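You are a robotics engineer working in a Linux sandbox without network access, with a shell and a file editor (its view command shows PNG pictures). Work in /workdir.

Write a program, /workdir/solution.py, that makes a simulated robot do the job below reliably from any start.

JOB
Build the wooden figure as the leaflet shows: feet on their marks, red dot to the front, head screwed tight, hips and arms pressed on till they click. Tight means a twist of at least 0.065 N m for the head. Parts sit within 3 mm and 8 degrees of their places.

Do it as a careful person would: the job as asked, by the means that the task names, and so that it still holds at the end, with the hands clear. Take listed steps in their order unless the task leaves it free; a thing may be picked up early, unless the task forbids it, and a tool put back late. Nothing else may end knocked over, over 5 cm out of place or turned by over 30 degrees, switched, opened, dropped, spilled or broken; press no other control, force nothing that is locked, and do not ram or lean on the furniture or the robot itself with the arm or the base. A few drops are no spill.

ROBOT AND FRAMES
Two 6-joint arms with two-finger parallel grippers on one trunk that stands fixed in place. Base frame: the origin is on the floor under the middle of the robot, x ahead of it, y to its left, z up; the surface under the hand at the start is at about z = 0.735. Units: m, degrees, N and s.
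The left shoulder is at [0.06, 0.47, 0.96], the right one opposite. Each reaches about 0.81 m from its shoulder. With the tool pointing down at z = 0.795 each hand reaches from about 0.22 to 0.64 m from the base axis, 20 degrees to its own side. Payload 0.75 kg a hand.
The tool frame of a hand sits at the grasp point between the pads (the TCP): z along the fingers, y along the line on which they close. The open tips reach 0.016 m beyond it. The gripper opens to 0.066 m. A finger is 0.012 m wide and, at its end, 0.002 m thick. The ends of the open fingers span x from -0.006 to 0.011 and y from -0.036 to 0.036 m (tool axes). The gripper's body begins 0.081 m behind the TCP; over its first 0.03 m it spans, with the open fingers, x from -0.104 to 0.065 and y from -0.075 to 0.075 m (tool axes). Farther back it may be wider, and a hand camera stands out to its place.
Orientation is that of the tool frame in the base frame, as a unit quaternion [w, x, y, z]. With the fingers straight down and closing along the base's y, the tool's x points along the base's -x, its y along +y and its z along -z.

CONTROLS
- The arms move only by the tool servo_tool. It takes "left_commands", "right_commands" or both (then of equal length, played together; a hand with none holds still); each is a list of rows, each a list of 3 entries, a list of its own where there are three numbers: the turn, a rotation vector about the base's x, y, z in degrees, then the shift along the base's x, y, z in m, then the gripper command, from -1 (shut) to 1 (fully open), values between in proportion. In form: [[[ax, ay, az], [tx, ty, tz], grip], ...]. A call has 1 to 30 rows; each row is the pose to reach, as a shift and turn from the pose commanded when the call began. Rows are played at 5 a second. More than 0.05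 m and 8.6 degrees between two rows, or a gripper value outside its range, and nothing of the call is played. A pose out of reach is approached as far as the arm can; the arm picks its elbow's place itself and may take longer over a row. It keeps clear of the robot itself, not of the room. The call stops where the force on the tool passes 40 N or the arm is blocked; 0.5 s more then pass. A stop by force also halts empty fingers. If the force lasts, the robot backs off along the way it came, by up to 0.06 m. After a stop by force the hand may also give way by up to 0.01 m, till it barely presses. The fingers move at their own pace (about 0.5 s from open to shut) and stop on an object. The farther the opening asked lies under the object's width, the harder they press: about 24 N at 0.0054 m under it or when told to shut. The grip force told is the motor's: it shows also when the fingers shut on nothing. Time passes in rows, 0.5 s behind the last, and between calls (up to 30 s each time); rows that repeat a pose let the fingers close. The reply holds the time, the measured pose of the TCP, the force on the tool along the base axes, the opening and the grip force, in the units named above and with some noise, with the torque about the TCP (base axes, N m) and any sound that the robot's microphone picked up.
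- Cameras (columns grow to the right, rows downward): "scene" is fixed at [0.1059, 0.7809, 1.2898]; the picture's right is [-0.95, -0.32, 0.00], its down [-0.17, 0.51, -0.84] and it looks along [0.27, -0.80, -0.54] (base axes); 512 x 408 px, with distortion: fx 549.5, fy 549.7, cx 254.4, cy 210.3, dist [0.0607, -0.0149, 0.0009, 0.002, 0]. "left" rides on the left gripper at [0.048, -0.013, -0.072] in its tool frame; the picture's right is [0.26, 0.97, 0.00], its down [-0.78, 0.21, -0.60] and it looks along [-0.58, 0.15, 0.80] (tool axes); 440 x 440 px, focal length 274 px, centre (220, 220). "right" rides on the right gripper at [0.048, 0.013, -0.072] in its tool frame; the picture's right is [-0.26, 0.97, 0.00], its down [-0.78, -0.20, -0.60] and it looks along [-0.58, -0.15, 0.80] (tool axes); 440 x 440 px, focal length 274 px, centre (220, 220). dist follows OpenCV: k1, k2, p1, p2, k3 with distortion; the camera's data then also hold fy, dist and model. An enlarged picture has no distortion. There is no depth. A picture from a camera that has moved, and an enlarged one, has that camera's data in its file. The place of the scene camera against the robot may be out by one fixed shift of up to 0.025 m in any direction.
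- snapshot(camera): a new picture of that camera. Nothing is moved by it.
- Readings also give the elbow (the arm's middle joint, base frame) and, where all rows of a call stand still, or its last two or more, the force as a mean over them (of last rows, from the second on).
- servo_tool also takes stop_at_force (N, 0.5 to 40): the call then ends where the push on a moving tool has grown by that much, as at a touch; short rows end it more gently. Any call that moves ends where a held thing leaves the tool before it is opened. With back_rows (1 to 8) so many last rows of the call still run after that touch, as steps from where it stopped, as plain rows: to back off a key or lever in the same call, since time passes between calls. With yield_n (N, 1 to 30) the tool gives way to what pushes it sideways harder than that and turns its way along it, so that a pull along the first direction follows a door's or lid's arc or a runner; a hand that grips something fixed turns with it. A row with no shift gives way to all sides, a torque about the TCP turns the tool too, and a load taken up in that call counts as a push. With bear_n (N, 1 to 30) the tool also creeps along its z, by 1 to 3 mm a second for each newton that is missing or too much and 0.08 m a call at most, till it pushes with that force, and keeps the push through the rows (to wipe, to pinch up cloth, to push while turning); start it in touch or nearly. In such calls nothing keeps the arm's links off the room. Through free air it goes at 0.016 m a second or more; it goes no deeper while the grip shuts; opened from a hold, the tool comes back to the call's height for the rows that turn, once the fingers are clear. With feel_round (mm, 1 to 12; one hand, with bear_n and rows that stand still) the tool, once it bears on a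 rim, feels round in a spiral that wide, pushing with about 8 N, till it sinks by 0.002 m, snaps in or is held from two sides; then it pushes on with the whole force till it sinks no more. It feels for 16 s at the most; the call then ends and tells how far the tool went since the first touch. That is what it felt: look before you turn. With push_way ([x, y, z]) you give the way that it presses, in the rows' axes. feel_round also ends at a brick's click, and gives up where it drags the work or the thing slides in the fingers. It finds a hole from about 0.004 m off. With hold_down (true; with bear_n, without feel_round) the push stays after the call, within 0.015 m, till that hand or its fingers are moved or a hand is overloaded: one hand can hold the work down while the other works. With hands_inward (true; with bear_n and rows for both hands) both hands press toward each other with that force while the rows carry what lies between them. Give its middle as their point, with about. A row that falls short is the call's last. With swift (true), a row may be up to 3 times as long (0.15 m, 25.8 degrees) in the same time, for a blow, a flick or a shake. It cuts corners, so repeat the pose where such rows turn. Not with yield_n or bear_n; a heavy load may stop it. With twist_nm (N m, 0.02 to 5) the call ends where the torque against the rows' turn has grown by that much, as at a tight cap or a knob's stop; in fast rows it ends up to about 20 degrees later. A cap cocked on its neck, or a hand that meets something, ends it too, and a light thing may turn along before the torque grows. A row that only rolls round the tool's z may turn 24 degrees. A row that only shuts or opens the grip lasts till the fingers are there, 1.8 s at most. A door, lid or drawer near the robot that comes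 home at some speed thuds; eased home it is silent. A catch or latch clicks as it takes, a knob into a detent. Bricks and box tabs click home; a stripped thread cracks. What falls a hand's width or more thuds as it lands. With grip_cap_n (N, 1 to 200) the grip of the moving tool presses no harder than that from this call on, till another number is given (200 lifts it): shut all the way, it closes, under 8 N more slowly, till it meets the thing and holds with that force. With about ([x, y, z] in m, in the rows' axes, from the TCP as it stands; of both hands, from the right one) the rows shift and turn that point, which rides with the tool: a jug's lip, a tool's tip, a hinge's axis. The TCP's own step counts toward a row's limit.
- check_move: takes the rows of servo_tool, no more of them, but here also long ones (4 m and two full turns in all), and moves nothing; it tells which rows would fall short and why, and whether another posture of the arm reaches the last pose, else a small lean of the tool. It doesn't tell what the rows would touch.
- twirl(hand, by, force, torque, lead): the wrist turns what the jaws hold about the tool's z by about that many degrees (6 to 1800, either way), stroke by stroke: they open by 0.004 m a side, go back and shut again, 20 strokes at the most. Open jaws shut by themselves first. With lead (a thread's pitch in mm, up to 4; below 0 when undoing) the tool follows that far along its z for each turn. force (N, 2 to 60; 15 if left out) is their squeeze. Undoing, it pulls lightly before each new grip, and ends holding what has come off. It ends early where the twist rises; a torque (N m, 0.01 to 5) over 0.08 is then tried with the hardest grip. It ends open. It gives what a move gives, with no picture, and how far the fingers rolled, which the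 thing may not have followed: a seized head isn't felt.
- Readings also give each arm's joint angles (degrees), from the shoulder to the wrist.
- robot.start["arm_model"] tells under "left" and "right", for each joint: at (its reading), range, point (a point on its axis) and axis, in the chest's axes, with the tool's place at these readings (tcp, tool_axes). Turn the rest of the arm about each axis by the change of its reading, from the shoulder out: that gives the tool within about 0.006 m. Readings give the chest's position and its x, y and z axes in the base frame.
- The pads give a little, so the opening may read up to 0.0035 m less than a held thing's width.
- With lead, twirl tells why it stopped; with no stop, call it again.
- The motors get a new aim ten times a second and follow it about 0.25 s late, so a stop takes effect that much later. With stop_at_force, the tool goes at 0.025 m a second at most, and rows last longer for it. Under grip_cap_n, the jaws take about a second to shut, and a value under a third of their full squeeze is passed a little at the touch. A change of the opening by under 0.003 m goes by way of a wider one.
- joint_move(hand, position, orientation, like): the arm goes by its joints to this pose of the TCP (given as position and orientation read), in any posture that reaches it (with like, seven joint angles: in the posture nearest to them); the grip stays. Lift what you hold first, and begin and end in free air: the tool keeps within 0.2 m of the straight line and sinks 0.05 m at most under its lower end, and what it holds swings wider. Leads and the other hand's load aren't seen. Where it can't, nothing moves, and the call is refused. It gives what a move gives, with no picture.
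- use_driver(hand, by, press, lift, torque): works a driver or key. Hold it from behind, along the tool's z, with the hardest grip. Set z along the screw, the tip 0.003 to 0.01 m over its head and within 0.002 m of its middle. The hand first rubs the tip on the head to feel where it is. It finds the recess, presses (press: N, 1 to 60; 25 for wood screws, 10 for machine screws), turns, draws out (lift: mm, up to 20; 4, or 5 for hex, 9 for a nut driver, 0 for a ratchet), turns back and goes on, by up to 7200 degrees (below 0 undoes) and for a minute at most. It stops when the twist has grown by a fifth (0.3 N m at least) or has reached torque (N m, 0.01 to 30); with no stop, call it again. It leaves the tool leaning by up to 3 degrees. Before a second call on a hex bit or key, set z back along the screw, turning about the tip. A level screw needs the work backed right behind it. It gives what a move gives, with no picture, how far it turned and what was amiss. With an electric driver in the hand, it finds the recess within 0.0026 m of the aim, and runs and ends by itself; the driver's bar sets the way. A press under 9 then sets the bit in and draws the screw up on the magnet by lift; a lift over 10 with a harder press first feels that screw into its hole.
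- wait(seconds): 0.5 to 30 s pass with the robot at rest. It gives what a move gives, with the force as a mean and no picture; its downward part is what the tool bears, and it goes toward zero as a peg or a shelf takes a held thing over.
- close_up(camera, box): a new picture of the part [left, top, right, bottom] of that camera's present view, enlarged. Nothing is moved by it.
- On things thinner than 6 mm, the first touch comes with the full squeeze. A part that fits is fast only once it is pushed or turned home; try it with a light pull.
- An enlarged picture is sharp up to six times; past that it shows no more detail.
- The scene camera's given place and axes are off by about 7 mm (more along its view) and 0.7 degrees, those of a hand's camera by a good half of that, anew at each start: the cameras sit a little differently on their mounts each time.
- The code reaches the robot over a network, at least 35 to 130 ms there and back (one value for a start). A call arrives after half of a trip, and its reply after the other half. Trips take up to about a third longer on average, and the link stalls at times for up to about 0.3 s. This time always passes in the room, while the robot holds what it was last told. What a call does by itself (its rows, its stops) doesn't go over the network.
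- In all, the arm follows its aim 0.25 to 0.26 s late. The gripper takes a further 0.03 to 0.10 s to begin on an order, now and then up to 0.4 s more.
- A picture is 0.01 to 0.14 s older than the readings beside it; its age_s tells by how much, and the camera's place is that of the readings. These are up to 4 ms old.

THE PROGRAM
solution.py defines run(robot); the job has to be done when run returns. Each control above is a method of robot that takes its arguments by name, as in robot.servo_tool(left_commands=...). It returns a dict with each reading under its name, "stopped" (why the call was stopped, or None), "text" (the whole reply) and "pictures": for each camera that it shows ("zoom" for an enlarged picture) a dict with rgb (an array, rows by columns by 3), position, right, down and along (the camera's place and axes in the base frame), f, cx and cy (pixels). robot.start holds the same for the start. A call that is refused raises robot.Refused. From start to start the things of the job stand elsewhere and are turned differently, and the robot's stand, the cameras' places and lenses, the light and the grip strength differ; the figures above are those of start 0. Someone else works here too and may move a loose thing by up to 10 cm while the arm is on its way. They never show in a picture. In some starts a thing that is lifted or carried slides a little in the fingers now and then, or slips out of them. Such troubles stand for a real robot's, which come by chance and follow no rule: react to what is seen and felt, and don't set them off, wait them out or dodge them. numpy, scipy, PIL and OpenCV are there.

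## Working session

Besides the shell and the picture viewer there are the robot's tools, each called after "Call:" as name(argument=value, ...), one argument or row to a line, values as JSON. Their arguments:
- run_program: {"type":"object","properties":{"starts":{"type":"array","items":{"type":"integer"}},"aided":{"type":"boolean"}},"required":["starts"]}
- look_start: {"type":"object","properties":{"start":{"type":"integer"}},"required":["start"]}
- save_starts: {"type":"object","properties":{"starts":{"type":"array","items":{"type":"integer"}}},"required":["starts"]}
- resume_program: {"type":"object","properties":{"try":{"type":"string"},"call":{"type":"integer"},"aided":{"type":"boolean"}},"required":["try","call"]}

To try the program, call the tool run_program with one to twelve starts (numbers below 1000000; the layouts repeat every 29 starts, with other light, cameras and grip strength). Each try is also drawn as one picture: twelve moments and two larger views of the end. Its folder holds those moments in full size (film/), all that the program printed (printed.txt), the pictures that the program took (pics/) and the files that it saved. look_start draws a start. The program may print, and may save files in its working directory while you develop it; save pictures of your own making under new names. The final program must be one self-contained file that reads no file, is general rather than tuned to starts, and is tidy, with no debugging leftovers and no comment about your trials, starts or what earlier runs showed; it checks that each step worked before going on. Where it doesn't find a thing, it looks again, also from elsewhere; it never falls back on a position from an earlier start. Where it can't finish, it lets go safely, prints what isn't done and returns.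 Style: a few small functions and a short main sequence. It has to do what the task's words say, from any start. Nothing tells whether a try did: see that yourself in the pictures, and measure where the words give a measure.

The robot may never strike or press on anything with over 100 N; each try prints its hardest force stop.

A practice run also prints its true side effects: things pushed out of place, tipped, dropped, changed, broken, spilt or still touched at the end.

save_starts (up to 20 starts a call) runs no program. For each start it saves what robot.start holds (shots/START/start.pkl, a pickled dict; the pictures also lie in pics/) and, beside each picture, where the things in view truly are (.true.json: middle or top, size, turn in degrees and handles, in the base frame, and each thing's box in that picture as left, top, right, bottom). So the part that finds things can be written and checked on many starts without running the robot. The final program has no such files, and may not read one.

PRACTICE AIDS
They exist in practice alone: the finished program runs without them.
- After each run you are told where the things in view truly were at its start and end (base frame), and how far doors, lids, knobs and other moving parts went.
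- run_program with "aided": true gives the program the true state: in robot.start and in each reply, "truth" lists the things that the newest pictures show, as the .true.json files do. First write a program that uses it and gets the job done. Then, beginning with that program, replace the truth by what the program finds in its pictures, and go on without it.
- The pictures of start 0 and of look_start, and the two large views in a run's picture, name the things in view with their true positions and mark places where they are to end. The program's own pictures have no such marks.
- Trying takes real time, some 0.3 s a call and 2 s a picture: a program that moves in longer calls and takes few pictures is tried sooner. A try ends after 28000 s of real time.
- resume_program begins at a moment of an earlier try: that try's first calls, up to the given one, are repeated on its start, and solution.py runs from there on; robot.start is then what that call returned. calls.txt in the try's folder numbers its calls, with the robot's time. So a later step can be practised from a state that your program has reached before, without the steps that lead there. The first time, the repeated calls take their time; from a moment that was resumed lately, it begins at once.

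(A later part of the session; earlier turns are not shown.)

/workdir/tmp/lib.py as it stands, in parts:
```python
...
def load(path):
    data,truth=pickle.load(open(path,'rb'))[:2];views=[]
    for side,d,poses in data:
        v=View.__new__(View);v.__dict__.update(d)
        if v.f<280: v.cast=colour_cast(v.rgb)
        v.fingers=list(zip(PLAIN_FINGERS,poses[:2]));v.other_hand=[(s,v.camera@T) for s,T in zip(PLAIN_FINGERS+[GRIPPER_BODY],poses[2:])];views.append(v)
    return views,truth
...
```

Call:
run_program(
  starts=[0,2,7,9,13,20],
  aided=true,
)

```text
start 0: the program ran to its end; ended at 2105 s after 1661 calls; force stops 0; side effects: none; picture: runs/021_start0/film.png
truly, at the start (base frame, m): figure base middle [0.326, 0.131, 0.807], turned -83.0 degrees; shin with foot middle [0.509, 0.153, 0.763], turned -77.0 degrees; thigh middle [0.514, 0.248, 0.763], turned -67.0 degrees; shin with foot middle [0.318, 0.376, 0.763], turned -110.0 degrees; thigh middle [0.516, 0.373, 0.763], turned -170.0 degrees; waist ball middle [0.201, 0.212, 0.742], turned 123.0 degrees; chest piece middle [0.435, 0.061, 0.756], turned 104.0 degrees; neck middle [0.278, -0.106, 0.74], turned 76.0 degrees; hips with spine middle [0.537, -0.024, 0.774], turned 94.0 degrees; head middle [0.374, -0.087, 0.764], turned -90.0 degrees; hanging arm middle [0.294, 0.271, 0.742], turned -175.0 degrees; waving arm middle [0.247, -0.027, 0.742], turned -138.0 degrees; trunk parts board middle [0.41, -0.037, 0.749], turned -90.0 degrees; leg parts board middle [0.41, 0.285, 0.751], turned -90.0 degrees; leaflet middle [0.642, 0.127, 0.868], turned -90.0 degrees; yellow t-shirt middle [0.402, 0.519, 0.761], its own corners (two of the hem, then the upper outer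 ends) [[0.42, 0.511, 0.736], [0.386, 0.57, 0.736], [0.364, 0.606, 0.74], [0.469, 0.446, 0.736]], the middle of its top edge [0.402, 0.634, 0.736], 24% lying open
truly, at the end (base frame, m): figure base middle [0.293, 0.088, 0.807], turned -88.0 degrees; shin with foot middle [0.285, 0.075, 0.783], turned -90.0 degrees; thigh middle [0.292, 0.101, 0.839], turned -113.0 degrees; shin with foot middle [0.284, 0.1, 0.783], turned -90.0 degrees; thigh middle [0.294, 0.075, 0.839], turned -19.0 degrees; waist ball middle [0.294, 0.088, 0.902], turned -131.0 degrees; chest piece middle [0.294, 0.088, 0.93], turned -85.0 degrees; neck middle [0.294, 0.088, 0.957], turned 30.0 degrees; hips with spine middle [0.293, 0.088, 0.919], turned 95.0 degrees; head middle [0.293, 0.088, 0.979], turned -27.0 degrees; hanging arm middle [0.29, 0.136, 0.899], turned -89.0 degrees; waving arm middle [0.3, 0.017, 0.965], turned -85.0 degrees; leg parts board middle [0.41, 0.285, 0.751], turned -90.0 degrees; yellow t-shirt middle [0.402, 0.519, 0.761], its own corners (two of the hem, then the upper outer ends) [[0.42, 0.511, 0.736], [0.386, 0.57, 0.736], [0.364, 0.606, 0.74], [0.469, 0.446, 0.736]], the middle of its top edge [0.402, 0.634, 0.736], 24% lying open
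Setback: the neck is not where it was
Setback: these parts are nowhere to be seen: waving arm
Setback: these parts are nowhere to be seen: waving arm
The figure is built.

start 2: the program ran to its end; ended at 1190 s after 891 calls; force stops 0; side effects: none; picture: runs/021_start2/film.png
truly, at the start (base frame, m): figure base middle [0.422, 0.091, 0.807], turned -88.0 degrees; shin with foot middle [0.443, 0.265, 0.775], turned -104.0 degrees; thigh middle [0.52, 0.129, 0.763], turned -163.0 degrees; shin with foot middle [0.53, 0.047, 0.763], turned 118.0 degrees; thigh middle [0.452, 0.34, 0.763], turned -113.0 degrees; waist ball middle [0.24, -0.083, 0.742], turned -110.0 degrees; chest piece middle [0.329, -0.172, 0.756], turned 11.0 degrees; neck middle [0.323, 0.157, 0.74], turned 47.0 degrees; hips with spine middle [0.514, -0.023, 0.798], turned 9.0 degrees; head middle [0.438, -0.148, 0.764], turned -28.0 degrees; hanging arm middle [0.293, 0.25, 0.742], turned -159.0 degrees; waving arm middle [0.324, -0.081, 0.742], turned -113.0 degrees; trunk parts board middle [0.475, -0.082, 0.749], turned -93.0 degrees; leg parts board middle [0.449, 0.232, 0.751], turned -81.0 degrees; leaflet middle [0.673, 0.032, 0.868], turned -90.0 degrees
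truly, at the end (base frame, m): figure base middle [0.332, 0.06, 0.807], turned -89.0 degrees; shin with foot middle [0.323, 0.072, 0.783], turned -88.0 degrees; thigh middle [0.332, 0.072, 0.839], turned -173.0 degrees; shin with foot middle [0.324, 0.046, 0.783], turned -87.0 degrees; thigh middle [0.333, 0.046, 0.839], turned -128.0 degrees; waist ball middle [0.332, 0.059, 0.902], turned -172.0 degrees; chest piece middle [0.332, 0.06, 0.93], turned -90.0 degrees; neck middle [0.332, 0.06, 0.957], turned -72.0 degrees; hips with spine middle [0.332, 0.06, 0.919], turned 91.0 degrees; head middle [0.332, 0.06, 0.979], turned -173.0 degrees; hanging arm middle [0.332, 0.108, 0.899], turned -87.0 degrees; waving arm middle [0.333, -0.011, 0.965], turned -89.0 degrees; yellow t-shirt middle [0.452, 0.469, 0.761], its own corners (two of the hem, then the upper outer ends) [[0.47, 0.461, 0.736], [0.436, 0.52, 0.736], [0.414, 0.556, 0.74], [0.519, 0.396, 0.736]], the middle of its top edge [0.452, 0.584, 0.736], 24% lying open; leg parts board middle [0.449, 0.232, 0.751], turned -81.0 degrees
Setback: the figure or the held part is not where it should be
The figure is built.

start 7: the program ran to its end; ended at 1036 s after 715 calls; force stops 0; side effects: none; picture: runs/021_start7/film.png
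truly, at the start (base frame, m): figure base middle [0.413, 0.067, 0.807], turned -88.0 degrees; shin with foot middle [0.447, 0.272, 0.775], turned -54.0 degrees; thigh middle [0.253, 0.106, 0.763], turned -35.0 degrees; shin with foot middle [0.516, 0.195, 0.763], turned 84.0 degrees; thigh middle [0.322, 0.318, 0.763], turned 147.0 degrees; waist ball middle [0.492, -0.177, 0.742], turned -46.0 degrees; chest piece middle [0.269, 0.039, 0.756], turned 40.0 degrees; neck middle [0.47, -0.098, 0.752], turned -173.0 degrees; hips with spine middle [0.319, -0.173, 0.786], turned -16.0 degrees; head middle [0.43, -0.141, 0.764], turned -119.0 degrees; hanging arm middle [0.286, 0.198, 0.742], turned -169.0 degrees; waving arm middle [0.311, -0.078, 0.742], turned -135.0 degrees; trunk parts board middle [0.474, -0.091, 0.749], turned -86.0 degrees; leg parts board middle [0.455, 0.252, 0.751], turned -89.0 degrees; yellow t-shirt middle [0.452, 0.469, 0.761], its own corners (two of the hem, then the upper outer ends) [[0.47, 0.461, 0.736], [0.436, 0.519, 0.736], [0.414, 0.556, 0.74], [0.519, 0.396, 0.736]], the middle of its top edge [0.452, 0.584, 0.736], 24% lying open; leaflet middle [0.683, 0.075, 0.868], turned -91.0 degrees
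truly, at the end (base frame, m): figure base middle [0.375, 0.082, 0.807], turned -89.0 degrees; shin with foot middle [0.366, 0.069, 0.783], turned -89.0 degrees; thigh middle [0.375, 0.068, 0.839], turned -38.0 degrees; shin with foot middle [0.365, 0.095, 0.783], turned -88.0 degrees; thigh middle [0.375, 0.096, 0.839], turned 20.0 degrees; waist ball middle [0.375, 0.081, 0.902], turned 12.0 degrees; chest piece middle [0.375, 0.082, 0.93], turned -89.0 degrees; neck middle [0.375, 0.082, 0.957], turned -162.0 degrees; hips with spine middle [0.375, 0.082, 0.919], turned 91.0 degrees; head middle [0.375, 0.082, 0.979], turned 107.0 degrees; hanging arm middle [0.374, 0.129, 0.899], turned -91.0 degrees; waving arm middle [0.377, 0.011, 0.965], turned -89.0 degrees; yellow t-shirt middle [0.452, 0.469, 0.761], its own corners (two of the hem, then the upper outer ends) [[0.47, 0.461, 0.736], [0.436, 0.519, 0.736], [0.414, 0.556, 0.74], [0.519, 0.396, 0.736]], the middle of its top edge [0.452, 0.584, 0.736], 24% lying open; leg parts board middle [0.455, 0.252, 0.751], turned -89.0 degrees
The figure is built.

start 9: the program ran to its end; ended at 1035 s after 744 calls; force stops 0; side effects: none; picture: runs/021_start9/film.png
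truly, at the start (base frame, m): figure base middle [0.404, 0.033, 0.807], turned -171.0 degrees; shin with foot middle [0.244, 0.032, 0.763], turned 158.0 degrees; thigh middle [0.589, 0.259, 0.763], turned -2.0 degrees; shin with foot middle [0.531, 0.059, 0.763], turned -52.0 degrees; thigh middle [0.4, 0.257, 0.763], turned 78.0 degrees; waist ball middle [0.488, -0.175, 0.754], turned -38.0 degrees; chest piece middle [0.543, -0.102, 0.756], turned -80.0 degrees; neck middle [0.536, -0.037, 0.74], turned 25.0 degrees; hips with spine middle [0.331, -0.233, 0.786], turned 51.0 degrees; head middle [0.424, -0.187, 0.764], turned -90.0 degrees; hanging arm middle [0.295, 0.201, 0.742], turned -162.0 degrees; waving arm middle [0.317, -0.136, 0.742], turned -130.0 degrees; leg parts board middle [0.46, 0.185, 0.751], turned -90.0 degrees; trunk parts board middle [0.46, -0.137, 0.749], turned -90.0 degrees; yellow t-shirt middle [0.452, 0.419, 0.761], its own corners (two of the hem, then the upper outer ends) [[0.47, 0.411, 0.736], [0.436, 0.469, 0.736], [0.414, 0.506, 0.74], [0.519, 0.346, 0.736]], the middle of its top edge [0.452, 0.534, 0.736], 24% lying open; leaflet middle [0.692, -0.016, 0.868], turned -89.0 degrees
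truly, at the end (base frame, m): figure base middle [0.346, 0.036, 0.807], turned -86.0 degrees; shin with foot middle [0.336, 0.047, 0.783], turned -87.0 degrees; thigh middle [0.346, 0.022, 0.839], turned -19.0 degrees; shin with foot middle [0.338, 0.022, 0.783], turned -88.0 degrees; thigh middle [0.344, 0.048, 0.839], turned 102.0 degrees; waist ball middle [0.346, 0.036, 0.902], turned 115.0 degrees; chest piece middle [0.346, 0.035, 0.93], turned -88.0 degrees; neck middle [0.346, 0.035, 0.957], turned 103.0 degrees; hips with spine middle [0.346, 0.036, 0.919], turned 93.0 degrees; head middle [0.346, 0.036, 0.979], turned 44.0 degrees; hanging arm middle [0.344, 0.083, 0.899], turned -87.0 degrees; waving arm middle [0.349, -0.035, 0.965], turned -86.0 degrees; yellow t-shirt middle [0.452, 0.419, 0.761], its own corners (two of the hem, then the upper outer ends) [[0.47, 0.411, 0.736], [0.436, 0.469, 0.736], [0.414, 0.506, 0.74], [0.519, 0.346, 0.736]], the middle of its top edge [0.452, 0.534, 0.736], 24% lying open; leg parts board middle [0.46, 0.185, 0.751], turned -90.0 degrees; trunk parts board middle [0.459, -0.137, 0.749], turned -90.0 degrees
The figure is built.

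start 13: the program ran to its end; ended at 1315 s after 978 calls; force stops 1, the hardest at 40 N; side effects: none; picture: runs/021_start13/film.png
truly, at the start (base frame, m): figure base middle [0.542, 0.074, 0.807], turned 174.0 degrees; shin with foot middle [0.494, 0.222, 0.775], turned -27.0 degrees; thigh middle [0.349, 0.199, 0.763], turned 72.0 degrees; shin with foot middle [0.357, 0.153, 0.763], turned 176.0 degrees; thigh middle [0.538, 0.196, 0.775], turned -42.0 degrees; waist ball middle [0.662, 0.206, 0.742], turned 38.0 degrees; chest piece middle [0.412, 0.073, 0.756], turned 137.0 degrees; neck middle [0.376, -0.13, 0.74], turned 126.0 degrees; hips with spine middle [0.6, -0.054, 0.798], turned 27.0 degrees; head middle [0.529, -0.149, 0.764], turned -94.0 degrees; hanging arm middle [0.436, 0.216, 0.742], turned -173.0 degrees; waving arm middle [0.397, -0.044, 0.742], turned -126.0 degrees; leg parts board middle [0.56, 0.235, 0.751], turned -90.0 degrees; trunk parts board middle [0.568, -0.101, 0.749], turned -94.0 degrees; yellow t-shirt middle [0.552, 0.469, 0.761], its own corners (two of the hem, then the upper outer ends) [[0.57, 0.461, 0.736], [0.536, 0.519, 0.736], [0.514, 0.556, 0.74], [0.619, 0.396, 0.736]], the middle of its top edge [0.552, 0.584, 0.736], 24% lying open
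truly, at the end (base frame, m): figure base middle [0.379, 0.087, 0.807], turned -87.0 degrees; shin with foot middle [0.369, 0.1, 0.783], turned -88.0 degrees; thigh middle [0.378, 0.1, 0.839], turned 155.0 degrees; shin with foot middle [0.371, 0.074, 0.783], turned -85.0 degrees; thigh middle [0.38, 0.074, 0.839], turned -38.0 degrees; waist ball middle [0.379, 0.087, 0.902], turned -13.0 degrees; chest piece middle [0.379, 0.087, 0.93], turned -89.0 degrees; neck middle [0.38, 0.086, 0.957], turned -160.0 degrees; hips with spine middle [0.379, 0.087, 0.919], turned 93.0 degrees; head middle [0.379, 0.087, 0.979], turned 52.0 degrees; hanging arm middle [0.379, 0.135, 0.899], turned -92.0 degrees; waving arm middle [0.381, 0.016, 0.965], turned -89.0 degrees; yellow t-shirt middle [0.552, 0.469, 0.761], its own corners (two of the hem, then the upper outer ends) [[0.57, 0.461, 0.736], [0.536, 0.519, 0.736], [0.514, 0.556, 0.74], [0.619, 0.396, 0.736]], the middle of its top edge [0.552, 0.584, 0.736], 24% lying open
Setback: the left hand was stopped: stopped in row 5 (left hand): the force on the tool passed its limit at 40 N (the readings are from after the stop); the commanded pose is now the measured one
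Setback: there is no free path for the left hand
Setback: there is no free path for the left hand
The figure is built.

start 20: the program ran to its end; ended at 960 s after 736 calls; force stops 0; side effects: none; picture: runs/021_start20/film.png
truly, at the start (base frame, m): figure base middle [0.384, 0.08, 0.807], turned -87.0 degrees; shin with foot middle [0.355, 0.328, 0.763], turned 34.0 degrees; thigh middle [0.463, 0.304, 0.763], turned -118.0 degrees; shin with foot middle [0.545, 0.299, 0.763], turned -140.0 degrees; thigh middle [0.548, 0.18, 0.763], turned 36.0 degrees; waist ball middle [0.48, 0.137, 0.742], turned -104.0 degrees; chest piece middle [0.52, 0.072, 0.756], turned -18.0 degrees; neck middle [0.503, -0.195, 0.74], turned 107.0 degrees; hips with spine middle [0.451, -0.186, 0.786], turned -126.0 degrees; head middle [0.441, -0.101, 0.764], turned 133.0 degrees; hanging arm middle [0.319, 0.236, 0.742], turned 180.0 degrees; waving arm middle [0.303, -0.077, 0.742], turned -145.0 degrees; leg parts board middle [0.46, 0.235, 0.751], turned -90.0 degrees; yellow t-shirt middle [0.452, 0.469, 0.761], its own corners (two of the hem, then the upper outer ends) [[0.47, 0.461, 0.736], [0.436, 0.519, 0.736], [0.414, 0.556, 0.74], [0.519, 0.396, 0.736]], the middle of its top edge [0.452, 0.584, 0.736], 24% lying open; trunk parts board middle [0.482, -0.085, 0.749], turned -84.0 degrees; leaflet middle [0.685, 0.036, 0.868], turned -92.0 degrees
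truly, at the end (base frame, m): figure base middle [0.304, 0.047, 0.807], turned -79.0 degrees; shin with foot middle [0.298, 0.032, 0.783], turned -81.0 degrees; thigh middle [0.301, 0.06, 0.839], turned 68.0 degrees; shin with foot middle [0.292, 0.058, 0.783], turned -79.0 degrees; thigh middle [0.306, 0.034, 0.839], turned 5.0 degrees; waist ball middle [0.304, 0.047, 0.902], turned -107.0 degrees; chest piece middle [0.304, 0.047, 0.93], turned -79.0 degrees; hips with spine middle [0.304, 0.047, 0.919], turned -79.0 degrees; head middle [0.304, 0.047, 0.979], turned 72.0 degrees; hanging arm middle [0.296, 0.094, 0.899], turned -83.0 degrees; waving arm middle [0.316, -0.023, 0.965], turned -81.0 degrees; yellow t-shirt middle [0.452, 0.469, 0.761], its own corners (two of the hem, then the upper outer ends) [[0.47, 0.461, 0.736], [0.436, 0.519, 0.736], [0.414, 0.556, 0.74], [0.519, 0.396, 0.736]], the middle of its top edge [0.452, 0.584, 0.736], 24% lying open; leg parts board middle [0.46, 0.235, 0.751], turned -90.0 degrees
The figure is built.
```

```bash
cd /workdir; cp -r src bak/ctx6_run021; for s in 0 2 13; do echo "=== $s"; grep -E "TROUBLE|EXC|adopt|CHECKPOINT|END" runs/021_start$s/log.txt | cut -c1-260; done
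```

```text
=== 0
[37 60s cpu9] CHECKPOINT survey 37
[152 157s cpu39] adopt spots 11 missing [] odd ['neck 83 vs neck 0']
[152 157s cpu41] CHECKPOINT shift 152
[171 212s cpu42] CHECKPOINT step0 171
[211 260s cpu47] CHECKPOINT step1 211
[252 313s cpu50] CHECKPOINT step2 252
[293 367s cpu56] CHECKPOINT step3 293
[334 426s cpu61] CHECKPOINT step4 334
[389 480s cpu64] CHECKPOINT step5 389
[428 529s cpu66] CHECKPOINT step6 428
[470 582s cpu68] CHECKPOINT step7 470
[477 598s cpu68] TROUBLE the neck is not where it was ['build', 'build', 'carry_out', 'fetch', 'pick'] TRUE base[0.298, 0.088] y-88.0 shi(-13,9,28 y-2 t0) thi(13,1,84 y-25 t0) shi(12,10,28 y-2 t0) thi(-13,-1,84 y69 t0) wai(0,0,147 y-44 t0) che(0,0,175 y3 t0) h
[477 598s cpu68] CHECKPOINT clear 477
[509 634s cpu72] CHECKPOINT survey 509
[593 738s cpu85] adopt spots 7 missing ['waving arm'] odd ['neck 11 vs neck 0']
[647 815s cpu99] adopt spots 6 missing ['waving arm'] odd ['neck 11 vs neck 0']
[714 909s cpu109] adopt spots 6 missing ['waving arm'] odd ['neck 11 vs neck 0']
[792 1006s cpu123] adopt spots 8 missing ['waving arm'] odd ['neck 11 vs neck 0']
[792 1006s cpu123] TROUBLE these parts are nowhere to be seen: waving arm ['build', 'build', 'survey'] TRUE base[0.298, 0.088] y-88.0 shi(-13,9,28 y-2 t0) thi(13,1,84 y-25 t0) shi(12,10,28 y-2 t0) thi(-13,-1,84 y69 t0) wai(0,0,147 y-44 t0) che(0,0,175 y3 t0) h
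[792 1006s cpu123] CHECKPOINT clear 792
[811 1042s cpu125] CHECKPOINT survey 811
[887 1120s cpu137] adopt spots 6 missing ['waving arm'] odd ['hanging arm 83 vs hanging arm 90']
[943 1204s cpu149] adopt spots 6 missing ['waving arm'] odd ['hanging arm 83 vs hanging arm 90']
[1027 1298s cpu165] adopt spots 9 missing ['waving arm'] odd ['hanging arm 83 vs hanging arm 90']
[1102 1375s cpu177] adopt spots 9 missing ['waving arm'] odd ['hanging arm 83 vs hanging arm 90']
[1102 1375s cpu177] TROUBLE these parts are nowhere to be seen: waving arm ['build', 'build', 'survey'] TRUE base[0.298, 0.088] y-88.0 shi(-13,9,28 y-2 t0) thi(13,1,84 y-25 t0) shi(12,10,28 y-2 t0) thi(-13,-1,84 y69 t0) wai(0,0,147 y-44 t0) che(0,0,175 y3 t0) 
[1102 1375s cpu177] CHECKPOINT clear 1102
[1120 1407s cpu178] CHECKPOINT survey 1120
[1195 1484s cpu187] adopt spots 6 missing ['waving arm'] odd ['hanging arm 86 vs hanging arm 90']
[1249 1555s cpu192] adopt spots 5 missing ['waving arm'] odd ['hanging arm 86 vs hanging arm 90']
[1313 1616s cpu206] adopt spots 7 missing ['waving arm'] odd ['hanging arm 86 vs hanging arm 90']
[1385 1715s cpu219] adopt spots 7 missing [] odd ['hanging arm 86 vs hanging arm 90']
[1385 1715s cpu221] CHECKPOINT step7 1385
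[1441 1779s cpu224] CHECKPOINT step8 1441
[1555 1984s cpu232] CHECKPOINT step9 1555
[1604 2037s cpu236] CHECKPOINT step10 1604
[1658 2094s cpu241] CHECKPOINT clear 1658
[1661 2105s cpu241] END base[0.293, 0.088] y-88.0 shi(-13,8,28 y-2 t0) thi(13,1,84 y-25 t0) shi(12,9,28 y-2 t0) thi(-13,-1,84 y69 t0) wai(-0,-1,147 y-43 t0) che(-0,-1,175 y3 t0) nec(-0,-1,202 y118 t0) hip(0,-0,164 y-177 t0) hea(0,-0,224 y61 t0) han(48,1,144 y-
=== 2
[37 57s cpu9] CHECKPOINT survey 37
[155 155s cpu36] adopt spots 11 missing [] odd []
[155 155s cpu38] CHECKPOINT shift 155
[175 209s cpu40] CHECKPOINT step0 175
[216 261s cpu44] CHECKPOINT step1 216
[262 325s cpu48] CHECKPOINT step2 262
[305 386s cpu53] CHECKPOINT step3 305
[346 443s cpu57] CHECKPOINT step4 346
[396 502s cpu60] CHECKPOINT step5 396
[434 548s cpu62] CHECKPOINT step6 434
[481 602s cpu65] CHECKPOINT step7 481
[504 638s cpu67] TROUBLE the figure or the held part is not where it should be ['build', 'build', 'carry_out', 'approach', 'watch'] TRUE base[0.33, 0.062] y-88.0 shi(12,9,28 y2 t0) thi(13,-0,84 y-84 t0) shi(-14,7,28 y3 t0) thi(-13,-1,84 y-38 t0) wai(-1,-1,147 
[504 638s cpu67] CHECKPOINT clear 504
[535 691s cpu69] CHECKPOINT survey 535
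[634 785s cpu84] adopt spots 9 missing [] odd []
[634 785s cpu86] CHECKPOINT step7 634
[681 852s cpu89] CHECKPOINT step8 681
[793 1058s cpu96] CHECKPOINT step9 793
[835 1110s cpu98] CHECKPOINT step10 835
[888 1176s cpu101] CHECKPOINT clear 888
[891 1190s cpu101] END base[0.332, 0.06] y-89.0 shi(12,9,28 y1 t0) thi(12,-0,84 y-84 t0) shi(-14,8,28 y2 t0) thi(-14,-1,84 y-39 t0) wai(-1,0,147 y-83 t0) che(0,0,175 y-1 t0) nec(0,0,202 y17 t0) hip(0,0,164 y-180 t0) hea(0,0,224 y-84 t0) han(48,-1,144 y2 t0) wa
=== 13
[37 57s cpu9] CHECKPOINT survey 37
[144 148s cpu35] adopt spots 11 missing [] odd []
[144 148s cpu37] CHECKPOINT shift 144
[203 262s cpu53] TROUBLE the left hand was stopped: stopped in row 5 (left hand): the force on the tool passed its limit at 40 N (the readings are from after the stop); the commanded pose is now the measured one ['shift_base', 'move_over', 'set_down', 'travel'
[203 262s cpu53] CHECKPOINT clear 203
[204 263s cpu54] TROUBLE there is no free path for the left hand ['clear_hands', 'put_away', 'set_down', 'travel'] TRUE base[0.539, 0.103] y174.0 
[217 274s cpu56] TROUBLE there is no free path for the left hand ['build', 'build', 'inspect', 'visit', 'travel'] TRUE base[0.476, 0.111] y175.0 
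[217 274s cpu56] CHECKPOINT clear 217
[247 323s cpu60] CHECKPOINT survey 247
[366 419s cpu84] adopt spots 12 missing [] odd []
[366 419s cpu86] CHECKPOINT shift 366
[386 477s cpu88] CHECKPOINT step0 386
[427 530s cpu91] CHECKPOINT step1 427
[483 602s cpu95] CHECKPOINT step2 483
[533 669s cpu101] CHECKPOINT step3 533
[573 725s cpu104] CHECKPOINT step4 573
[616 779s cpu106] CHECKPOINT step5 616
[660 835s cpu108] CHECKPOINT step6 660
[725 928s cpu113] CHECKPOINT step7 725
[761 971s cpu115] CHECKPOINT step8 761
[874 1184s cpu123] CHECKPOINT step9 874
[925 1247s cpu126] CHECKPOINT step10 925
[974 1301s cpu128] CHECKPOINT clear 974
[978 1315s cpu128] END base[0.379, 0.087] y-87.0 shi(14,9,28 y-1 t0) thi(13,0,84 y-118 t0) shi(-13,9,28 y2 t0) thi(-13,-0,84 y49 t0) wai(0,0,147 y74 t0) che(0,0,175 y-2 t0) nec(-1,-1,202 y-73 t0) hip(0,0,164 y-180 t0) hea(0,0,224 y139 t0) han(48,-3,144 y-5 t0)
```

View /workdir/runs/021_start0/film.png

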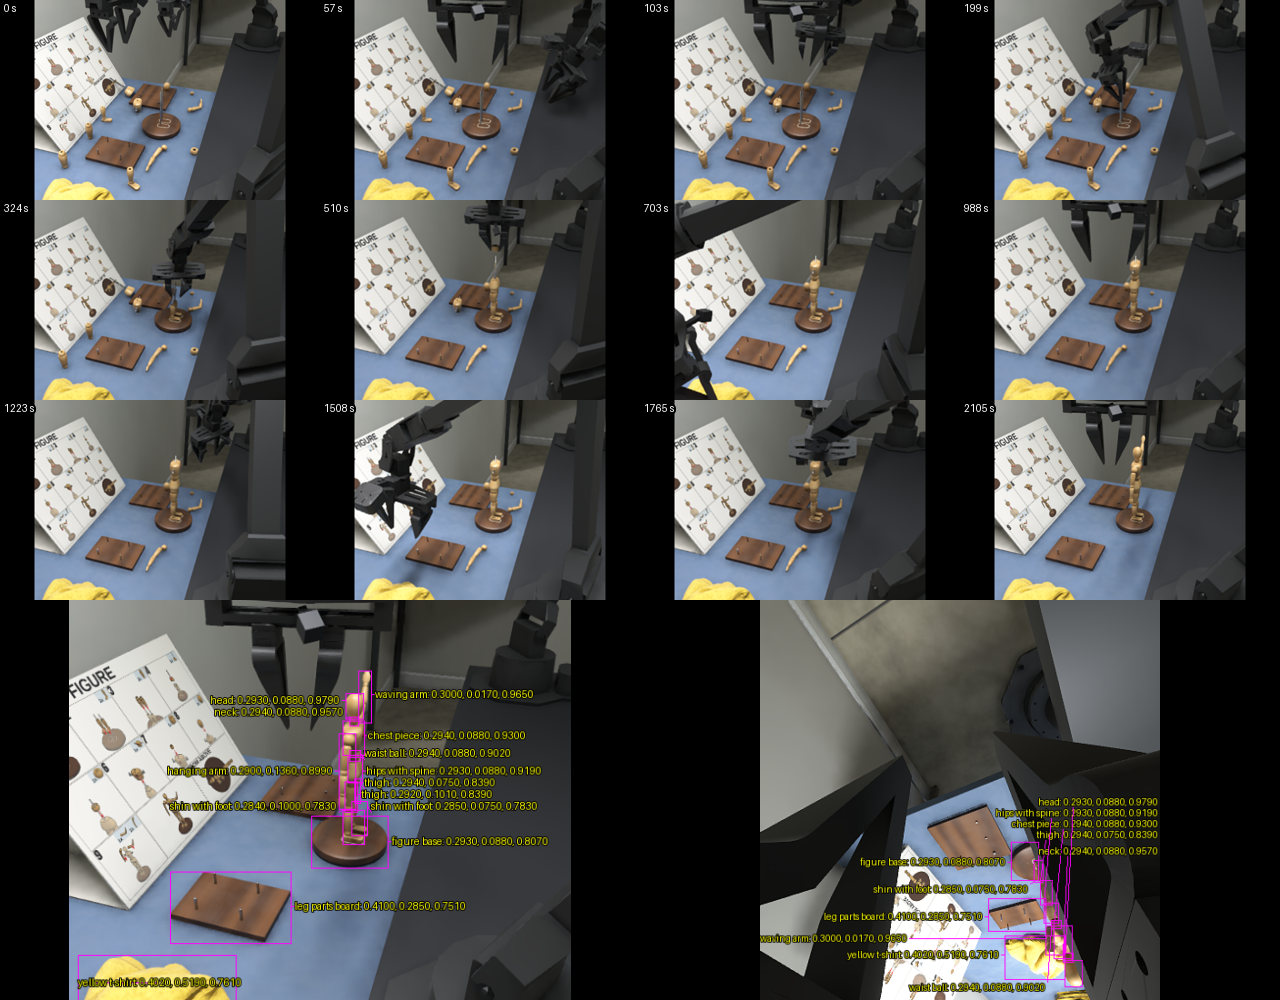

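```bash
cd /workdir; awk -F'[][ ]' '$2>=144 && $2<=250' runs/021_start13/log.txt | cut -c1-330; echo; awk -F'[][ ]' '$2>=481 && $2<=535' runs/021_start2/log.txt | cut -c1-250; cat tmp/lib.py tmp/t8.py
```

```text
[144 148s cpu35] adopt spots 11 missing [] odd []
[144 148s cpu37] CHECKPOINT shift 144
[144 148s cpu49] best_of shin left score 4.78 at [0.36 0.15 0.76] lean 20->20 goal [ 0.32 -0.03  0.73]
[148 189s cpu49] refind shin 0.86 [-0.02 -0.04 -0.12  0.4  -0.2  -0.24]
[150 191s cpu49] refind shin 0.87 [ 0.   -0.01  0.22 -0.16  0.25 -0.33]
[157 200s cpu49] pick shin width 15.4/17.1 hold err [-0.01  0.17 -0.21  1.12  0.    1.74]
[165 212s cpu49] set_down at [ 0.32 -0.03  0.73] miss
[165 212s cpu50] best_of chest left score 4.10 at [0.41 0.07 0.76] lean 20->20 goal [ 0.44 -0.05  0.73]
[170 219s cpu50] refind chest 0.6 [ 0.01  0.01  0.29 -1.2  -0.35 -0.15]
[172 221s cpu51] refind chest 0.62 [ 0.    0.02 -0.06  0.18 -0.33 -0.29]
[179 230s cpu51] pick chest width 27.4/29.2 hold err [-0.15 -0.27 -0.18 -1.    0.   -0.47]
[188 242s cpu51] set_down at [ 0.44 -0.05  0.73] miss
[188 242s cpu52] best_of base left score 3.63 at [0.54 0.07 0.81] lean 30->30 goal [0.38 0.08 0.76]
[192 249s cpu52] refind base 0.67 [ 0.02  0.15  0.57 -0.18 -0.01 -0.06]
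[195 251s cpu52] refind base 0.69 [ 0.07 -0.03 -0.15 -0.01  0.07 -0.11]
[202 260s cpu52] pick base width 29.6/29.6 hold err [ 0.22 -0.38 -0.34 -2.36  0.   -0.97]
[203 262s cpu53]     servo_tool {} stopped in row 5 (left hand): the force on the tool passed its limit at 40 N (the readings are from after the stop); the commanded pose is now the measured one stops so far: 1, the hardest at 40 N | stopped in row 5 (left hand): the force on the tool passed its limit at 40 N (the readings are f
[203 262s cpu53] TROUBLE the left hand was stopped: stopped in row 5 (left hand): the force on the tool passed its limit at 40 N (the readings are from after the stop); the commanded pose is now the measured one ['shift_base', 'move_over', 'set_down', 'travel', 'play'] TRUE base[0.538, 0.104] y174.0 
[203 262s cpu53] CHECKPOINT clear 203
[204 263s cpu53]     servo_tool {} None stops so far: 1, the hardest at 40 N
[204 263s cpu54] TROUBLE there is no free path for the left hand ['clear_hands', 'put_away', 'set_down', 'travel'] TRUE base[0.539, 0.103] y174.0 
[208 263s cpu55] find_base left NOT FOUND
[211 263s cpu55] find_base right [ 4.16  3.78 -1.17 -0.16 44.49 23.66]
[212 268s cpu55]     servo_tool {} None stops so far: 1, the hardest at 40 N
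[213 274s cpu55]     servo_tool {} None stops so far: 1, the hardest at 40 N
[216 274s cpu55] find_base left [  0.01  -0.1    1.86 -66.19  -8.04  -0.55]
[217 274s cpu56] TROUBLE there is no free path for the left hand ['build', 'build', 'inspect', 'visit', 'travel'] TRUE base[0.476, 0.111] y175.0 
[217 274s cpu56] CHECKPOINT clear 217
[218 276s cpu56]     servo_tool {} None stops so far: 1, the hardest at 40 N
[219 282s cpu56]     servo_tool {} None stops so far: 1, the hardest at 40 N
[220 284s cpu56]     servo_tool {} None stops so far: 1, the hardest at 40 N
[221 285s cpu56]     servo_tool {} None stops so far: 1, the hardest at 40 N
[222 286s cpu56]     servo_tool {} None stops so far: 1, the hardest at 40 N
[223 287s cpu56]     servo_tool {} None stops so far: 1, the hardest at 40 N
[224 289s cpu56]     servo_tool {} None stops so far: 1, the hardest at 40 N
[225 290s cpu56]     servo_tool {} None stops so far: 1, the hardest at 40 N
[226 292s cpu56]     servo_tool {} None stops so far: 1, the hardest at 40 N
[226 292s cpu56] set_down at [0.54 0.07 0.76] miss
[227 296s cpu56]     servo_tool {} None stops so far: 1, the hardest at 40 N
[230 296s cpu57] find_base left [  0.13  -0.08   1.88 -65.63  -8.28   1.07]
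[231 301s cpu57]     servo_tool {} None stops so far: 1, the hardest at 40 N
[232 301s cpu57] find_base left [ 0.09  0.16  0.2  -0.39  0.53  0.08]
[234 304s cpu57]     servo_tool {} None stops so far: 1, the hardest at 40 N
[235 304s cpu57] find_base left [ 0.07 -0.22 -0.08  0.17  0.65 -0.38]
[237 309s cpu57]     servo_tool {} None stops so far: 1, the hardest at 40 N
[238 310s cpu57]     servo_tool {} None stops so far: 1, the hardest at 40 N
[239 310s cpu57] find_base left [ 0.62  0.25 -0.12 -0.62  0.7   0.21]
[241 315s cpu57]     servo_tool {} None stops so far: 1, the hardest at 40 N
[242 315s cpu58] find_base left [ 0.09 -0.04 -0.11  0.03 -0.18  1.03]
[244 319s cpu58]     servo_tool {} None stops so far: 1, the hardest at 40 N
[245 323s cpu58]     servo_tool {} None stops so far: 1, the hardest at 40 N
[246 323s cpu58] find_base right [ 0.07 -0.01 -0.31  0.07  0.49 -0.37]
[247 323s cpu60] CHECKPOINT survey 247
[248 330s cpu60]     servo_tool {} None stops so far: 1, the hardest at 40 N
[249 334s cpu60]     servo_tool {} None stops so far: 1, the hardest at 40 N

[481 602s cpu65] measure [0.51 0.77] miss [-0.48 -0.69 -0.64  1.03 -0.26 -0.64] hips [-0.01 -0.18 -0.66] chest [0. 0. 0.]
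[481 602s cpu65] check OK chest miss [-0.48 -0.69 -0.64  1.03 -0.26 -0.64] TRUE base[0.33, 0.062] y-88.0 shi(12,9,28 y2 t0) thi(13,-0,84 y-84 t0) shi(-14,7,28 y3 t0) thi(-13,-1,84 y-38 t0) wai(-1,-1,147 y-84 t0) che(-0,0,175 y-2 t0) hip(-0,0,164 y-18
[481 602s cpu65] CHECKPOINT step7 481
[481 602s cpu65] best_of neck left score 4.18 at [0.32 0.16 0.74] lean 0->0 goal [0.33 0.06 0.95]
[488 618s cpu66] refind neck 0.67 [-0.   -0.    0.04 -0.26 -0.28  0.08]
[491 620s cpu66] refind neck 0.69 [-0.    0.   -0.05 -0.04 -0.01  0.13]
[498 628s cpu66] pick neck width 12.6/14.0 hold err [ 0.3   0.12  0.19  1.18  0.   -1.02]
[499 628s cpu66] find_base right [-0.36 -0.18  1.88  1.08 -1.36  1.29]
[504 638s cpu67] measure [0.16 0.71] miss [-0.02  0.09  0.   -3.36  0.06 35.17] hips [ 0.05 -0.   -0.49] chest [ 0.01  0.03 -1.57]
[504 638s cpu67] TROUBLE the figure or the held part is not where it should be ['build', 'build', 'carry_out', 'approach', 'watch'] TRUE base[0.33, 0.062] y-88.0 shi(12,9,28 y2 t0) thi(13,-0,84 y-84 t0) shi(-14,7,28 y3 t0) thi(-13,-1,84 y-38 t0) wai(
[504 638s cpu67] CHECKPOINT clear 504
[513 654s cpu67] set_down at [0.32 0.16 0.74] miss
[517 664s cpu67] find_base left [ 0.23  0.03  1.53 -0.89  0.3  -0.62]
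[520 670s cpu68] find_base left [ 0.1   0.06 -1.64  1.11 -0.65  0.28]
[523 673s cpu68] find_base left [ 0.27  0.54 -0.92  0.91 -1.47  0.6 ]
[526 678s cpu68] find_base left [ 0.01  0.09 -0.92  0.38 -1.29  0.31]
[529 682s cpu69] find_base left [-0.41  0.19 -0.31  0.77 -1.02  0.6 ]
[534 691s cpu69] find_base right [-0.35 -0.16 -0.53  1.34 -1.19 -0.3 ]
[535 691s cpu69] CHECKPOINT survey 535
import glob,pickle,sys
exec(''.join(open(f).read() for f in sorted(glob.glob('/workdir/src/*.py'))))
np.set_printoptions(precision=2,suppress=True,linewidth=200)
def load(path):
    data,truth=pickle.load(open(path,'rb'))[:2];views=[]
    for side,d,poses in data:
        v=View.__new__(View);v.__dict__.update(d)
        if v.f<280: v.cast=colour_cast(v.rgb)
        v.fingers=list(zip(PLAIN_FINGERS,poses[:2]));v.other_hand=[(s,v.camera@T) for s,T in zip(PLAIN_FINGERS+[GRIPPER_BODY],poses[2:])];views.append(v)
    return views,truth
def sheet(ims,cols,scale=1,path='/workdir/tmp/m.png'):
    ims=[cv2.resize(np.ascontiguousarray(i),None,fx=scale,fy=scale,interpolation=cv2.INTER_AREA) for i in ims];ims+=[ims[0]*0]*(-len(ims)%cols)
    cv2.imwrite(path,np.vstack([np.hstack(ims[k:k+cols]) for k in range(0,len(ims),cols)])[...,::-1])
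exec(open('/workdir/dev/common.py').read().split('def fdebug')[0].split("def tr(name)")[1].split('\n',3)[3])
STARTS=(0,1,3,4,5,6,11,13,18,19,21)
def tworld(truth):
    w=World();truth_world(w,truth);return w
def overlay(view,bodies,step=5):
    im=view.rgb.copy()
    for r in visible_edges(view,bodies,step):
        u=view.project(apply(bodies[int(r[0])][1],r[2:5]));cv2.circle(im,tuple(np.rint(u*8).astype(int)),7,[(0,255,0),(255,0,255),(255,0,0),(0,255,255),(255,0,0)][int(r[1])],-1,cv2.LINE_AA,3)
    return im[::-1,::-1].copy()
exec(open('/workdir/tmp/lib.py').read())
import time
for s in [int(a) for a in sys.argv[1:]]:
    path=f'runs/020_start{s}/survey.pkl';V,truth=load(path);w=World();w.base=pickle.load(open(path,'rb'))[2]
    wide=[v for v in V if v.f<280];close=[v for v in V if v.f>=280];t=time.time();o=[];hit=set();n=[]
    parts=[t for t in truth if t['name'] in NAMES];C=np.array([t['centre'] for t in parts])[:,:2]
    for k in (11,30,30):
        if missing_parts(w): map_table(w,wide[:k]);S=wooden_spots(w,wide[:k]);adopt_parts(w,close,S);n.append((len(S),len(w.loose)))
    for g in w.loose:
        d=norm(C-g.middle[:2],axis=1);j=d.argmin();ok=d[j]<.02 and NAMES[parts[j]['name']]==g.name;tl=deg(np.arccos(g.pose[2,2]))
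        if ok: hit.add(j)
        if not ok or abs(tl-parts[j]['tilt'])>1.5: o.append(f"{g.name[:3]}{'' if ok else '!!!!'} {tl:.0f}/{parts[j]['tilt']}")
    print(s,'%.0fs'%(time.time()-t),n,', '.join(sorted(o)),'MISS',[parts[j]['name'] for j in range(len(parts)) if j not in hit],flush=True)
    map_table(w,wide);pickle.dump((w.base,w.fixed,w.ground,[(t.name,t.pose) for t in w.loose]),open(f'tmp/worlds/{s}.pkl','wb'))
```

View /workdir/runs/021_start13/film.png

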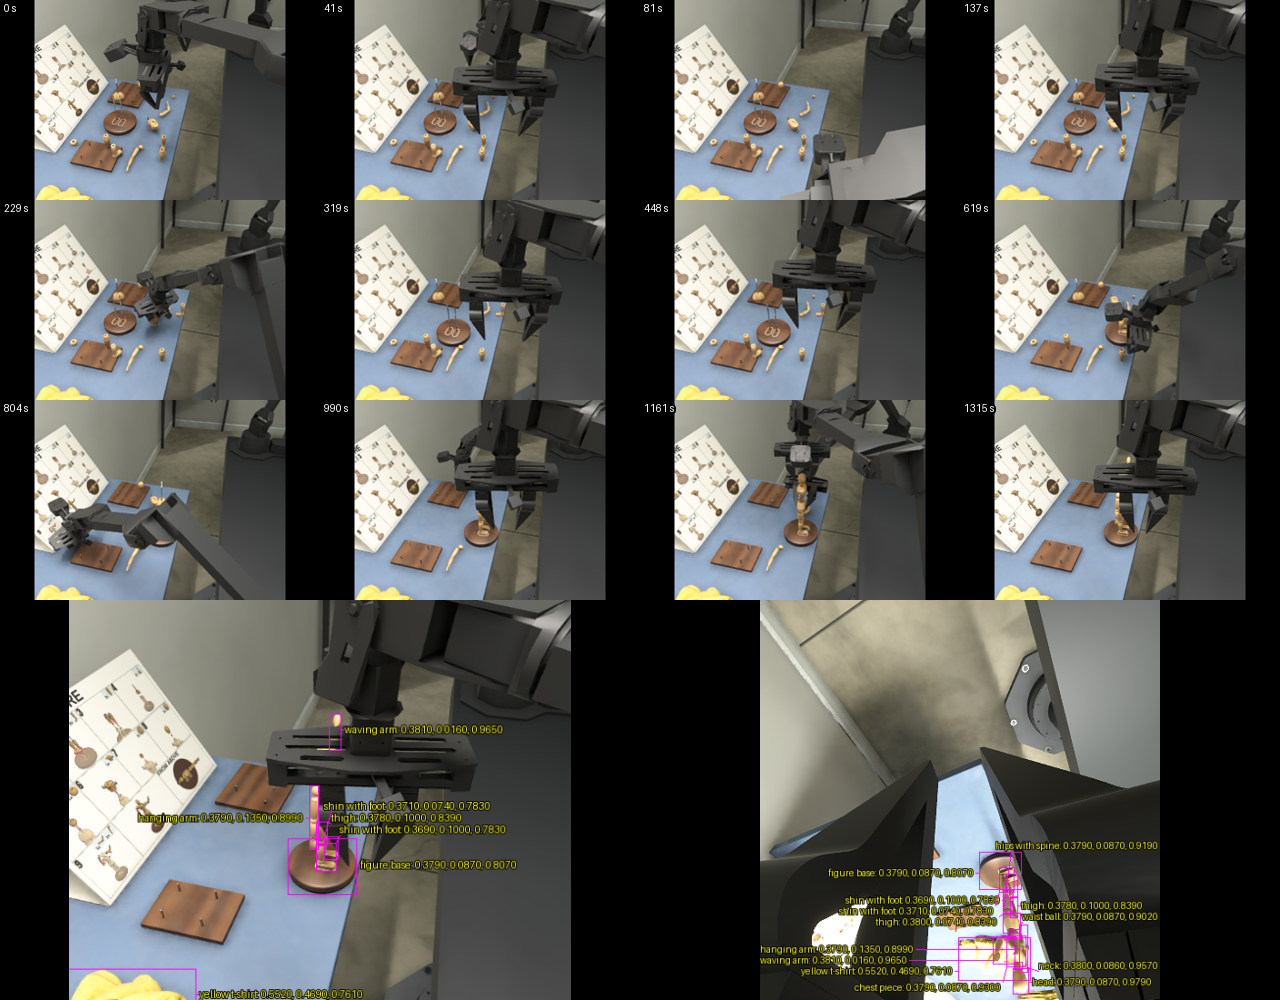

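```bash
cd /workdir; ls runs/021_start13 runs/021_start13/film | head -70; sed -n '198,208p' runs/021_start13/calls.txt | cut -c1-1500; python3 - <<'E'
import pickle,numpy as np
st=pickle.load(open('/workdir/runs/021_start13/ck_0203_clear.pkl','rb'))
for k,v in st['readings'].items():
    if k not in('truth',): print(k,str(v)[:600])
for t in st['readings'].get('truth',[]): print(t['name'],t['centre'],t.get('yaw'),t.get('tilt'))
E
```

```text
runs/021_start13:
calls.txt
ck_0037_survey.pkl
ck_0144_shift.pkl
ck_0203_clear.pkl
ck_0217_clear.pkl
ck_0247_survey.pkl
ck_0366_shift.pkl
ck_0386_step0.pkl
ck_0427_step1.pkl
ck_0483_step2.pkl
ck_0533_step3.pkl
ck_0573_step4.pkl
ck_0616_step5.pkl
ck_0660_step6.pkl
ck_0725_step7.pkl
ck_0761_step8.pkl
ck_0874_step9.pkl
ck_0925_step10.pkl
ck_0974_clear.pkl
dbg
film
film.png
log.txt
pics
printed.txt
solution.py
survey_0144.pkl
survey_0366.pkl

runs/021_start13/film:
00_0s.png
01_41s.png
02_81s.png
03_137s.png
04_229s.png
05_319s.png
06_448s.png
07_619s.png
08_804s.png
09_990s.png
10_1161s.png
11_1315s.png
198 254.7 s servo_tool
199 255.8 s servo_tool
200 256.8 s servo_tool
201 258.5 s servo_tool
202 260.1 s servo_tool
203 262.2 s servo_tool
204 263.4 s servo_tool
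205 265.0 s close_up
206 265.3 s snapshot
207 265.4 s close_up
208 265.7 s close_up
stopped stopped in row 5 (left hand): the force on the tool passed its limit at 40 N (the readings are from after the stop); the commanded pose is now the measured one
text time_s: 262.2
left_position: [0.5411, 0.1019, 0.8781]
left_orientation: [0.116, 0.729, 0.65, -0.181]
left_contact_force: [-2.0, 1.2, -2.5]
left_moment: [0.11, -0.06, -0.01]
left_grip_width: 0.0296
left_gripper_force: 21.4
left_joint angles: [29.7, 55.3, 0.0, 39.0, 24.4, 80.2, -70.0]
left_elbow: [0.3041, 0.331, 1.0819]
right_position: [0.2745, -0.3623, 1.0888]
right_orientation: [-0.021, -0.608, 0.793, -0.009]
right_contact_force: [-0.2, 0.8, -0.1]
right_moment: [0.02, -0.02, -0.02]
right_grip_width: 0.066
right_gripper_force: 0.0
right_joint angles: [27.9, -20.9, 0.0, 105.7, -1.5, 97.3, -47.3]
time_s 262.2
left_position [0.5411, 0.1019, 0.8781]
left_orientation [0.116, 0.729, 0.65, -0.181]
left_contact_force [-2.0, 1.2, -2.5]
left_moment [0.11, -0.06, -0.01]
left_grip_width 0.0296
left_gripper_force 21.4
left_joint angles [29.7, 55.3, 0.0, 39.0, 24.4, 80.2, -70.0]
left_elbow [0.3041, 0.331, 1.0819]
right_position [0.2745, -0.3623, 1.0888]
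right_orientation [-0.021, -0.608, 0.793, -0.009]
right_contact_force [-0.2, 0.8, -0.1]
right_moment [0.02, -0.02, -0.02]
right_grip_width 0.066
right_gripper_force 0.0
right_joint angles [27.9, -20.9, 0.0, 105.7, -1.5, 97.3, -47.3]
right_elbow [0.015, -0.494, 1.2622]
chest position [0.0001, -0.0002, 0.96]
chest axes [[1.0, 0.0, -0.0001], [0.0, 1.0, 0.0], [0.0001, 0.0, 1.0]]
taken 
left joints allow a turn about the tool's z of [100.0, -240.0]
3.12 times; it has an f, cx and cy of its own 
right joints allow a turn about the tool's z of [220.0, -120.0]
2.19 times; it has an f, cx and cy of its own 
2.30 times; it has an f, cx and cy of its own 
1.73 times; it has an f, cx and cy of its own 
2.21 times; it has an f, cx and cy of its own 
2.31 times; it has an f, cx and cy of its own 
2.22 times; it has an f, cx and cy of its own 
2.25 times; it has an f, cx and cy of its own 
2.37 times; it has an f, cx and cy of its own 
2.38 times; it has an f, cx and cy of its own 
2.35 times; it has an f, cx and cy of its own 
2.39 times; it has an f, cx and cy of its own 
2.36 times; it has an f, cx and cy of its own 
3.59 times; it has an f, cx and cy of its own 
3.53 times; it has an f, cx and cy of its own 
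3.01 times; it has an f, cx and cy of its own 
3.40 times; it has an f, cx and cy of its own 
3.91 times; it has an f, cx and cy of its own 
4.55 times; it has an f, cx and cy of its own 
5.11 times; it has an f, cx and cy of its own 
5.49 times; it has an f, cx and cy of its own 
5.95 times; it has an f, cx and cy of its own 
3.03 times; it has an f, cx and cy of its own 
3.44 times; it has an f, cx and cy of its own 
5.13 times; it has an f, cx and cy of its own 
4.56 times; it has an f, cx and cy of its own 
3.83 times; it has an f, cx and cy of its own 
4.11 times; it has an f, cx and cy of its own 
4.68 times; it has an f, cx and cy of its own 
5.82 times; it has an f, cx and cy of its own 
5.01 times; it has an f, cx and cy of its own 
4.13 times; it has an f, cx and cy of its own 
3.98 times; it has an f, cx and cy of its own 
4.05 times; it has an f, cx and cy of its own 
4.14 times; it has an f, cx and cy of its own 
4.38 times; it has an f, cx and cy of its own 
5.84 times; it has an f, cx and cy of its own 
5.30 times; it has an f, cx and cy of its own 
4.74 times; it has an f, cx and cy of its own 
4.03 times; it has an f, cx and cy of its own 
3.73 times; it has an f, cx and cy of its own 
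5.61 times; it has an f, cx and cy of its own 
3.79 times; it has an f, cx and cy of its own 
3.74 times; it has an f, cx and cy of its own 
4.30 times; it has an f, cx and cy of its own 
4.82 times; it has an f, cx and cy of its own 
5.74 times; it has an f, cx and cy of its own 
4.23 times; it has an f, cx and cy of its own 
3.92 times; it has an f, cx and cy of its own 
4.18 times; it has an f, cx and cy of its own 
4.12 times; it has an f, cx and cy of its own 
2.93 times; it has an f, cx and cy of its own 
2.67 times; it has an f, cx and cy of its own 
3.82 times; it has an f, cx and cy of its own 
4.17 times; it has an f, cx and cy of its own 
5.29 times; it has an f, cx and cy of its own 
3.63 times; it has an f, cx and cy of its own 
4.60 times; it has an f, cx and cy of its own 
5.76 times; it has an f, cx and cy of its own 
5.42 times; it has an f, cx and cy of its own 
3.38 times; it has an f, cx and cy of its own 
4.89 times; it has an f, cx and cy of its own 
5.87 times; it has an f, cx and cy of its own 
3.26 times; it has an f, cx and cy of its own 
5.80 times; it has an f, cx and cy of its own 
left_mean force [6.08, -3.42, -0.55]
right_mean force [0.48, 0.25, 0.1]
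1.92 times; it has an f, cx and cy of its own 
1.71 times; it has an f, cx and cy of its own 
1.57 times; it has an f, cx and cy of its own 
1.40 times; it has an f, cx and cy of its own 
1.00 times; it has an f, cx and cy of its own 
stops so far 1, the hardest at 40 N
stopped in row 5 (left hand) the force on the tool passed its limit at 40 N (the readings are from after the stop); the commanded pose is now the measured one
figure base [0.538, 0.104, 0.829] 174.0 5
shin with foot [0.494, 0.222, 0.775] -27.0 0
thigh [0.349, 0.199, 0.763] 72.0 0
shin with foot [0.329, -0.03, 0.763] 114.0 0
thigh [0.538, 0.196, 0.775] -42.0 0
waist ball [0.662, 0.206, 0.742] 38.0 0
chest piece [0.442, -0.056, 0.756] 120.0 0
neck [0.376, -0.13, 0.74] 126.0 0
hips with spine [0.6, -0.054, 0.798] 27.0 0
head [0.529, -0.149, 0.764] -94.0 0
hanging arm [0.436, 0.216, 0.742] -173.0 90
waving arm [0.397, -0.044, 0.742] -126.0 89
leg parts board [0.56, 0.235, 0.751] -90.0 0
trunk parts board [0.568, -0.101, 0.749] -94.0 0
leaflet [0.794, 0.046, 0.868] -91.0 0
yellow t-shirt [0.552, 0.469, 0.761] None None
```

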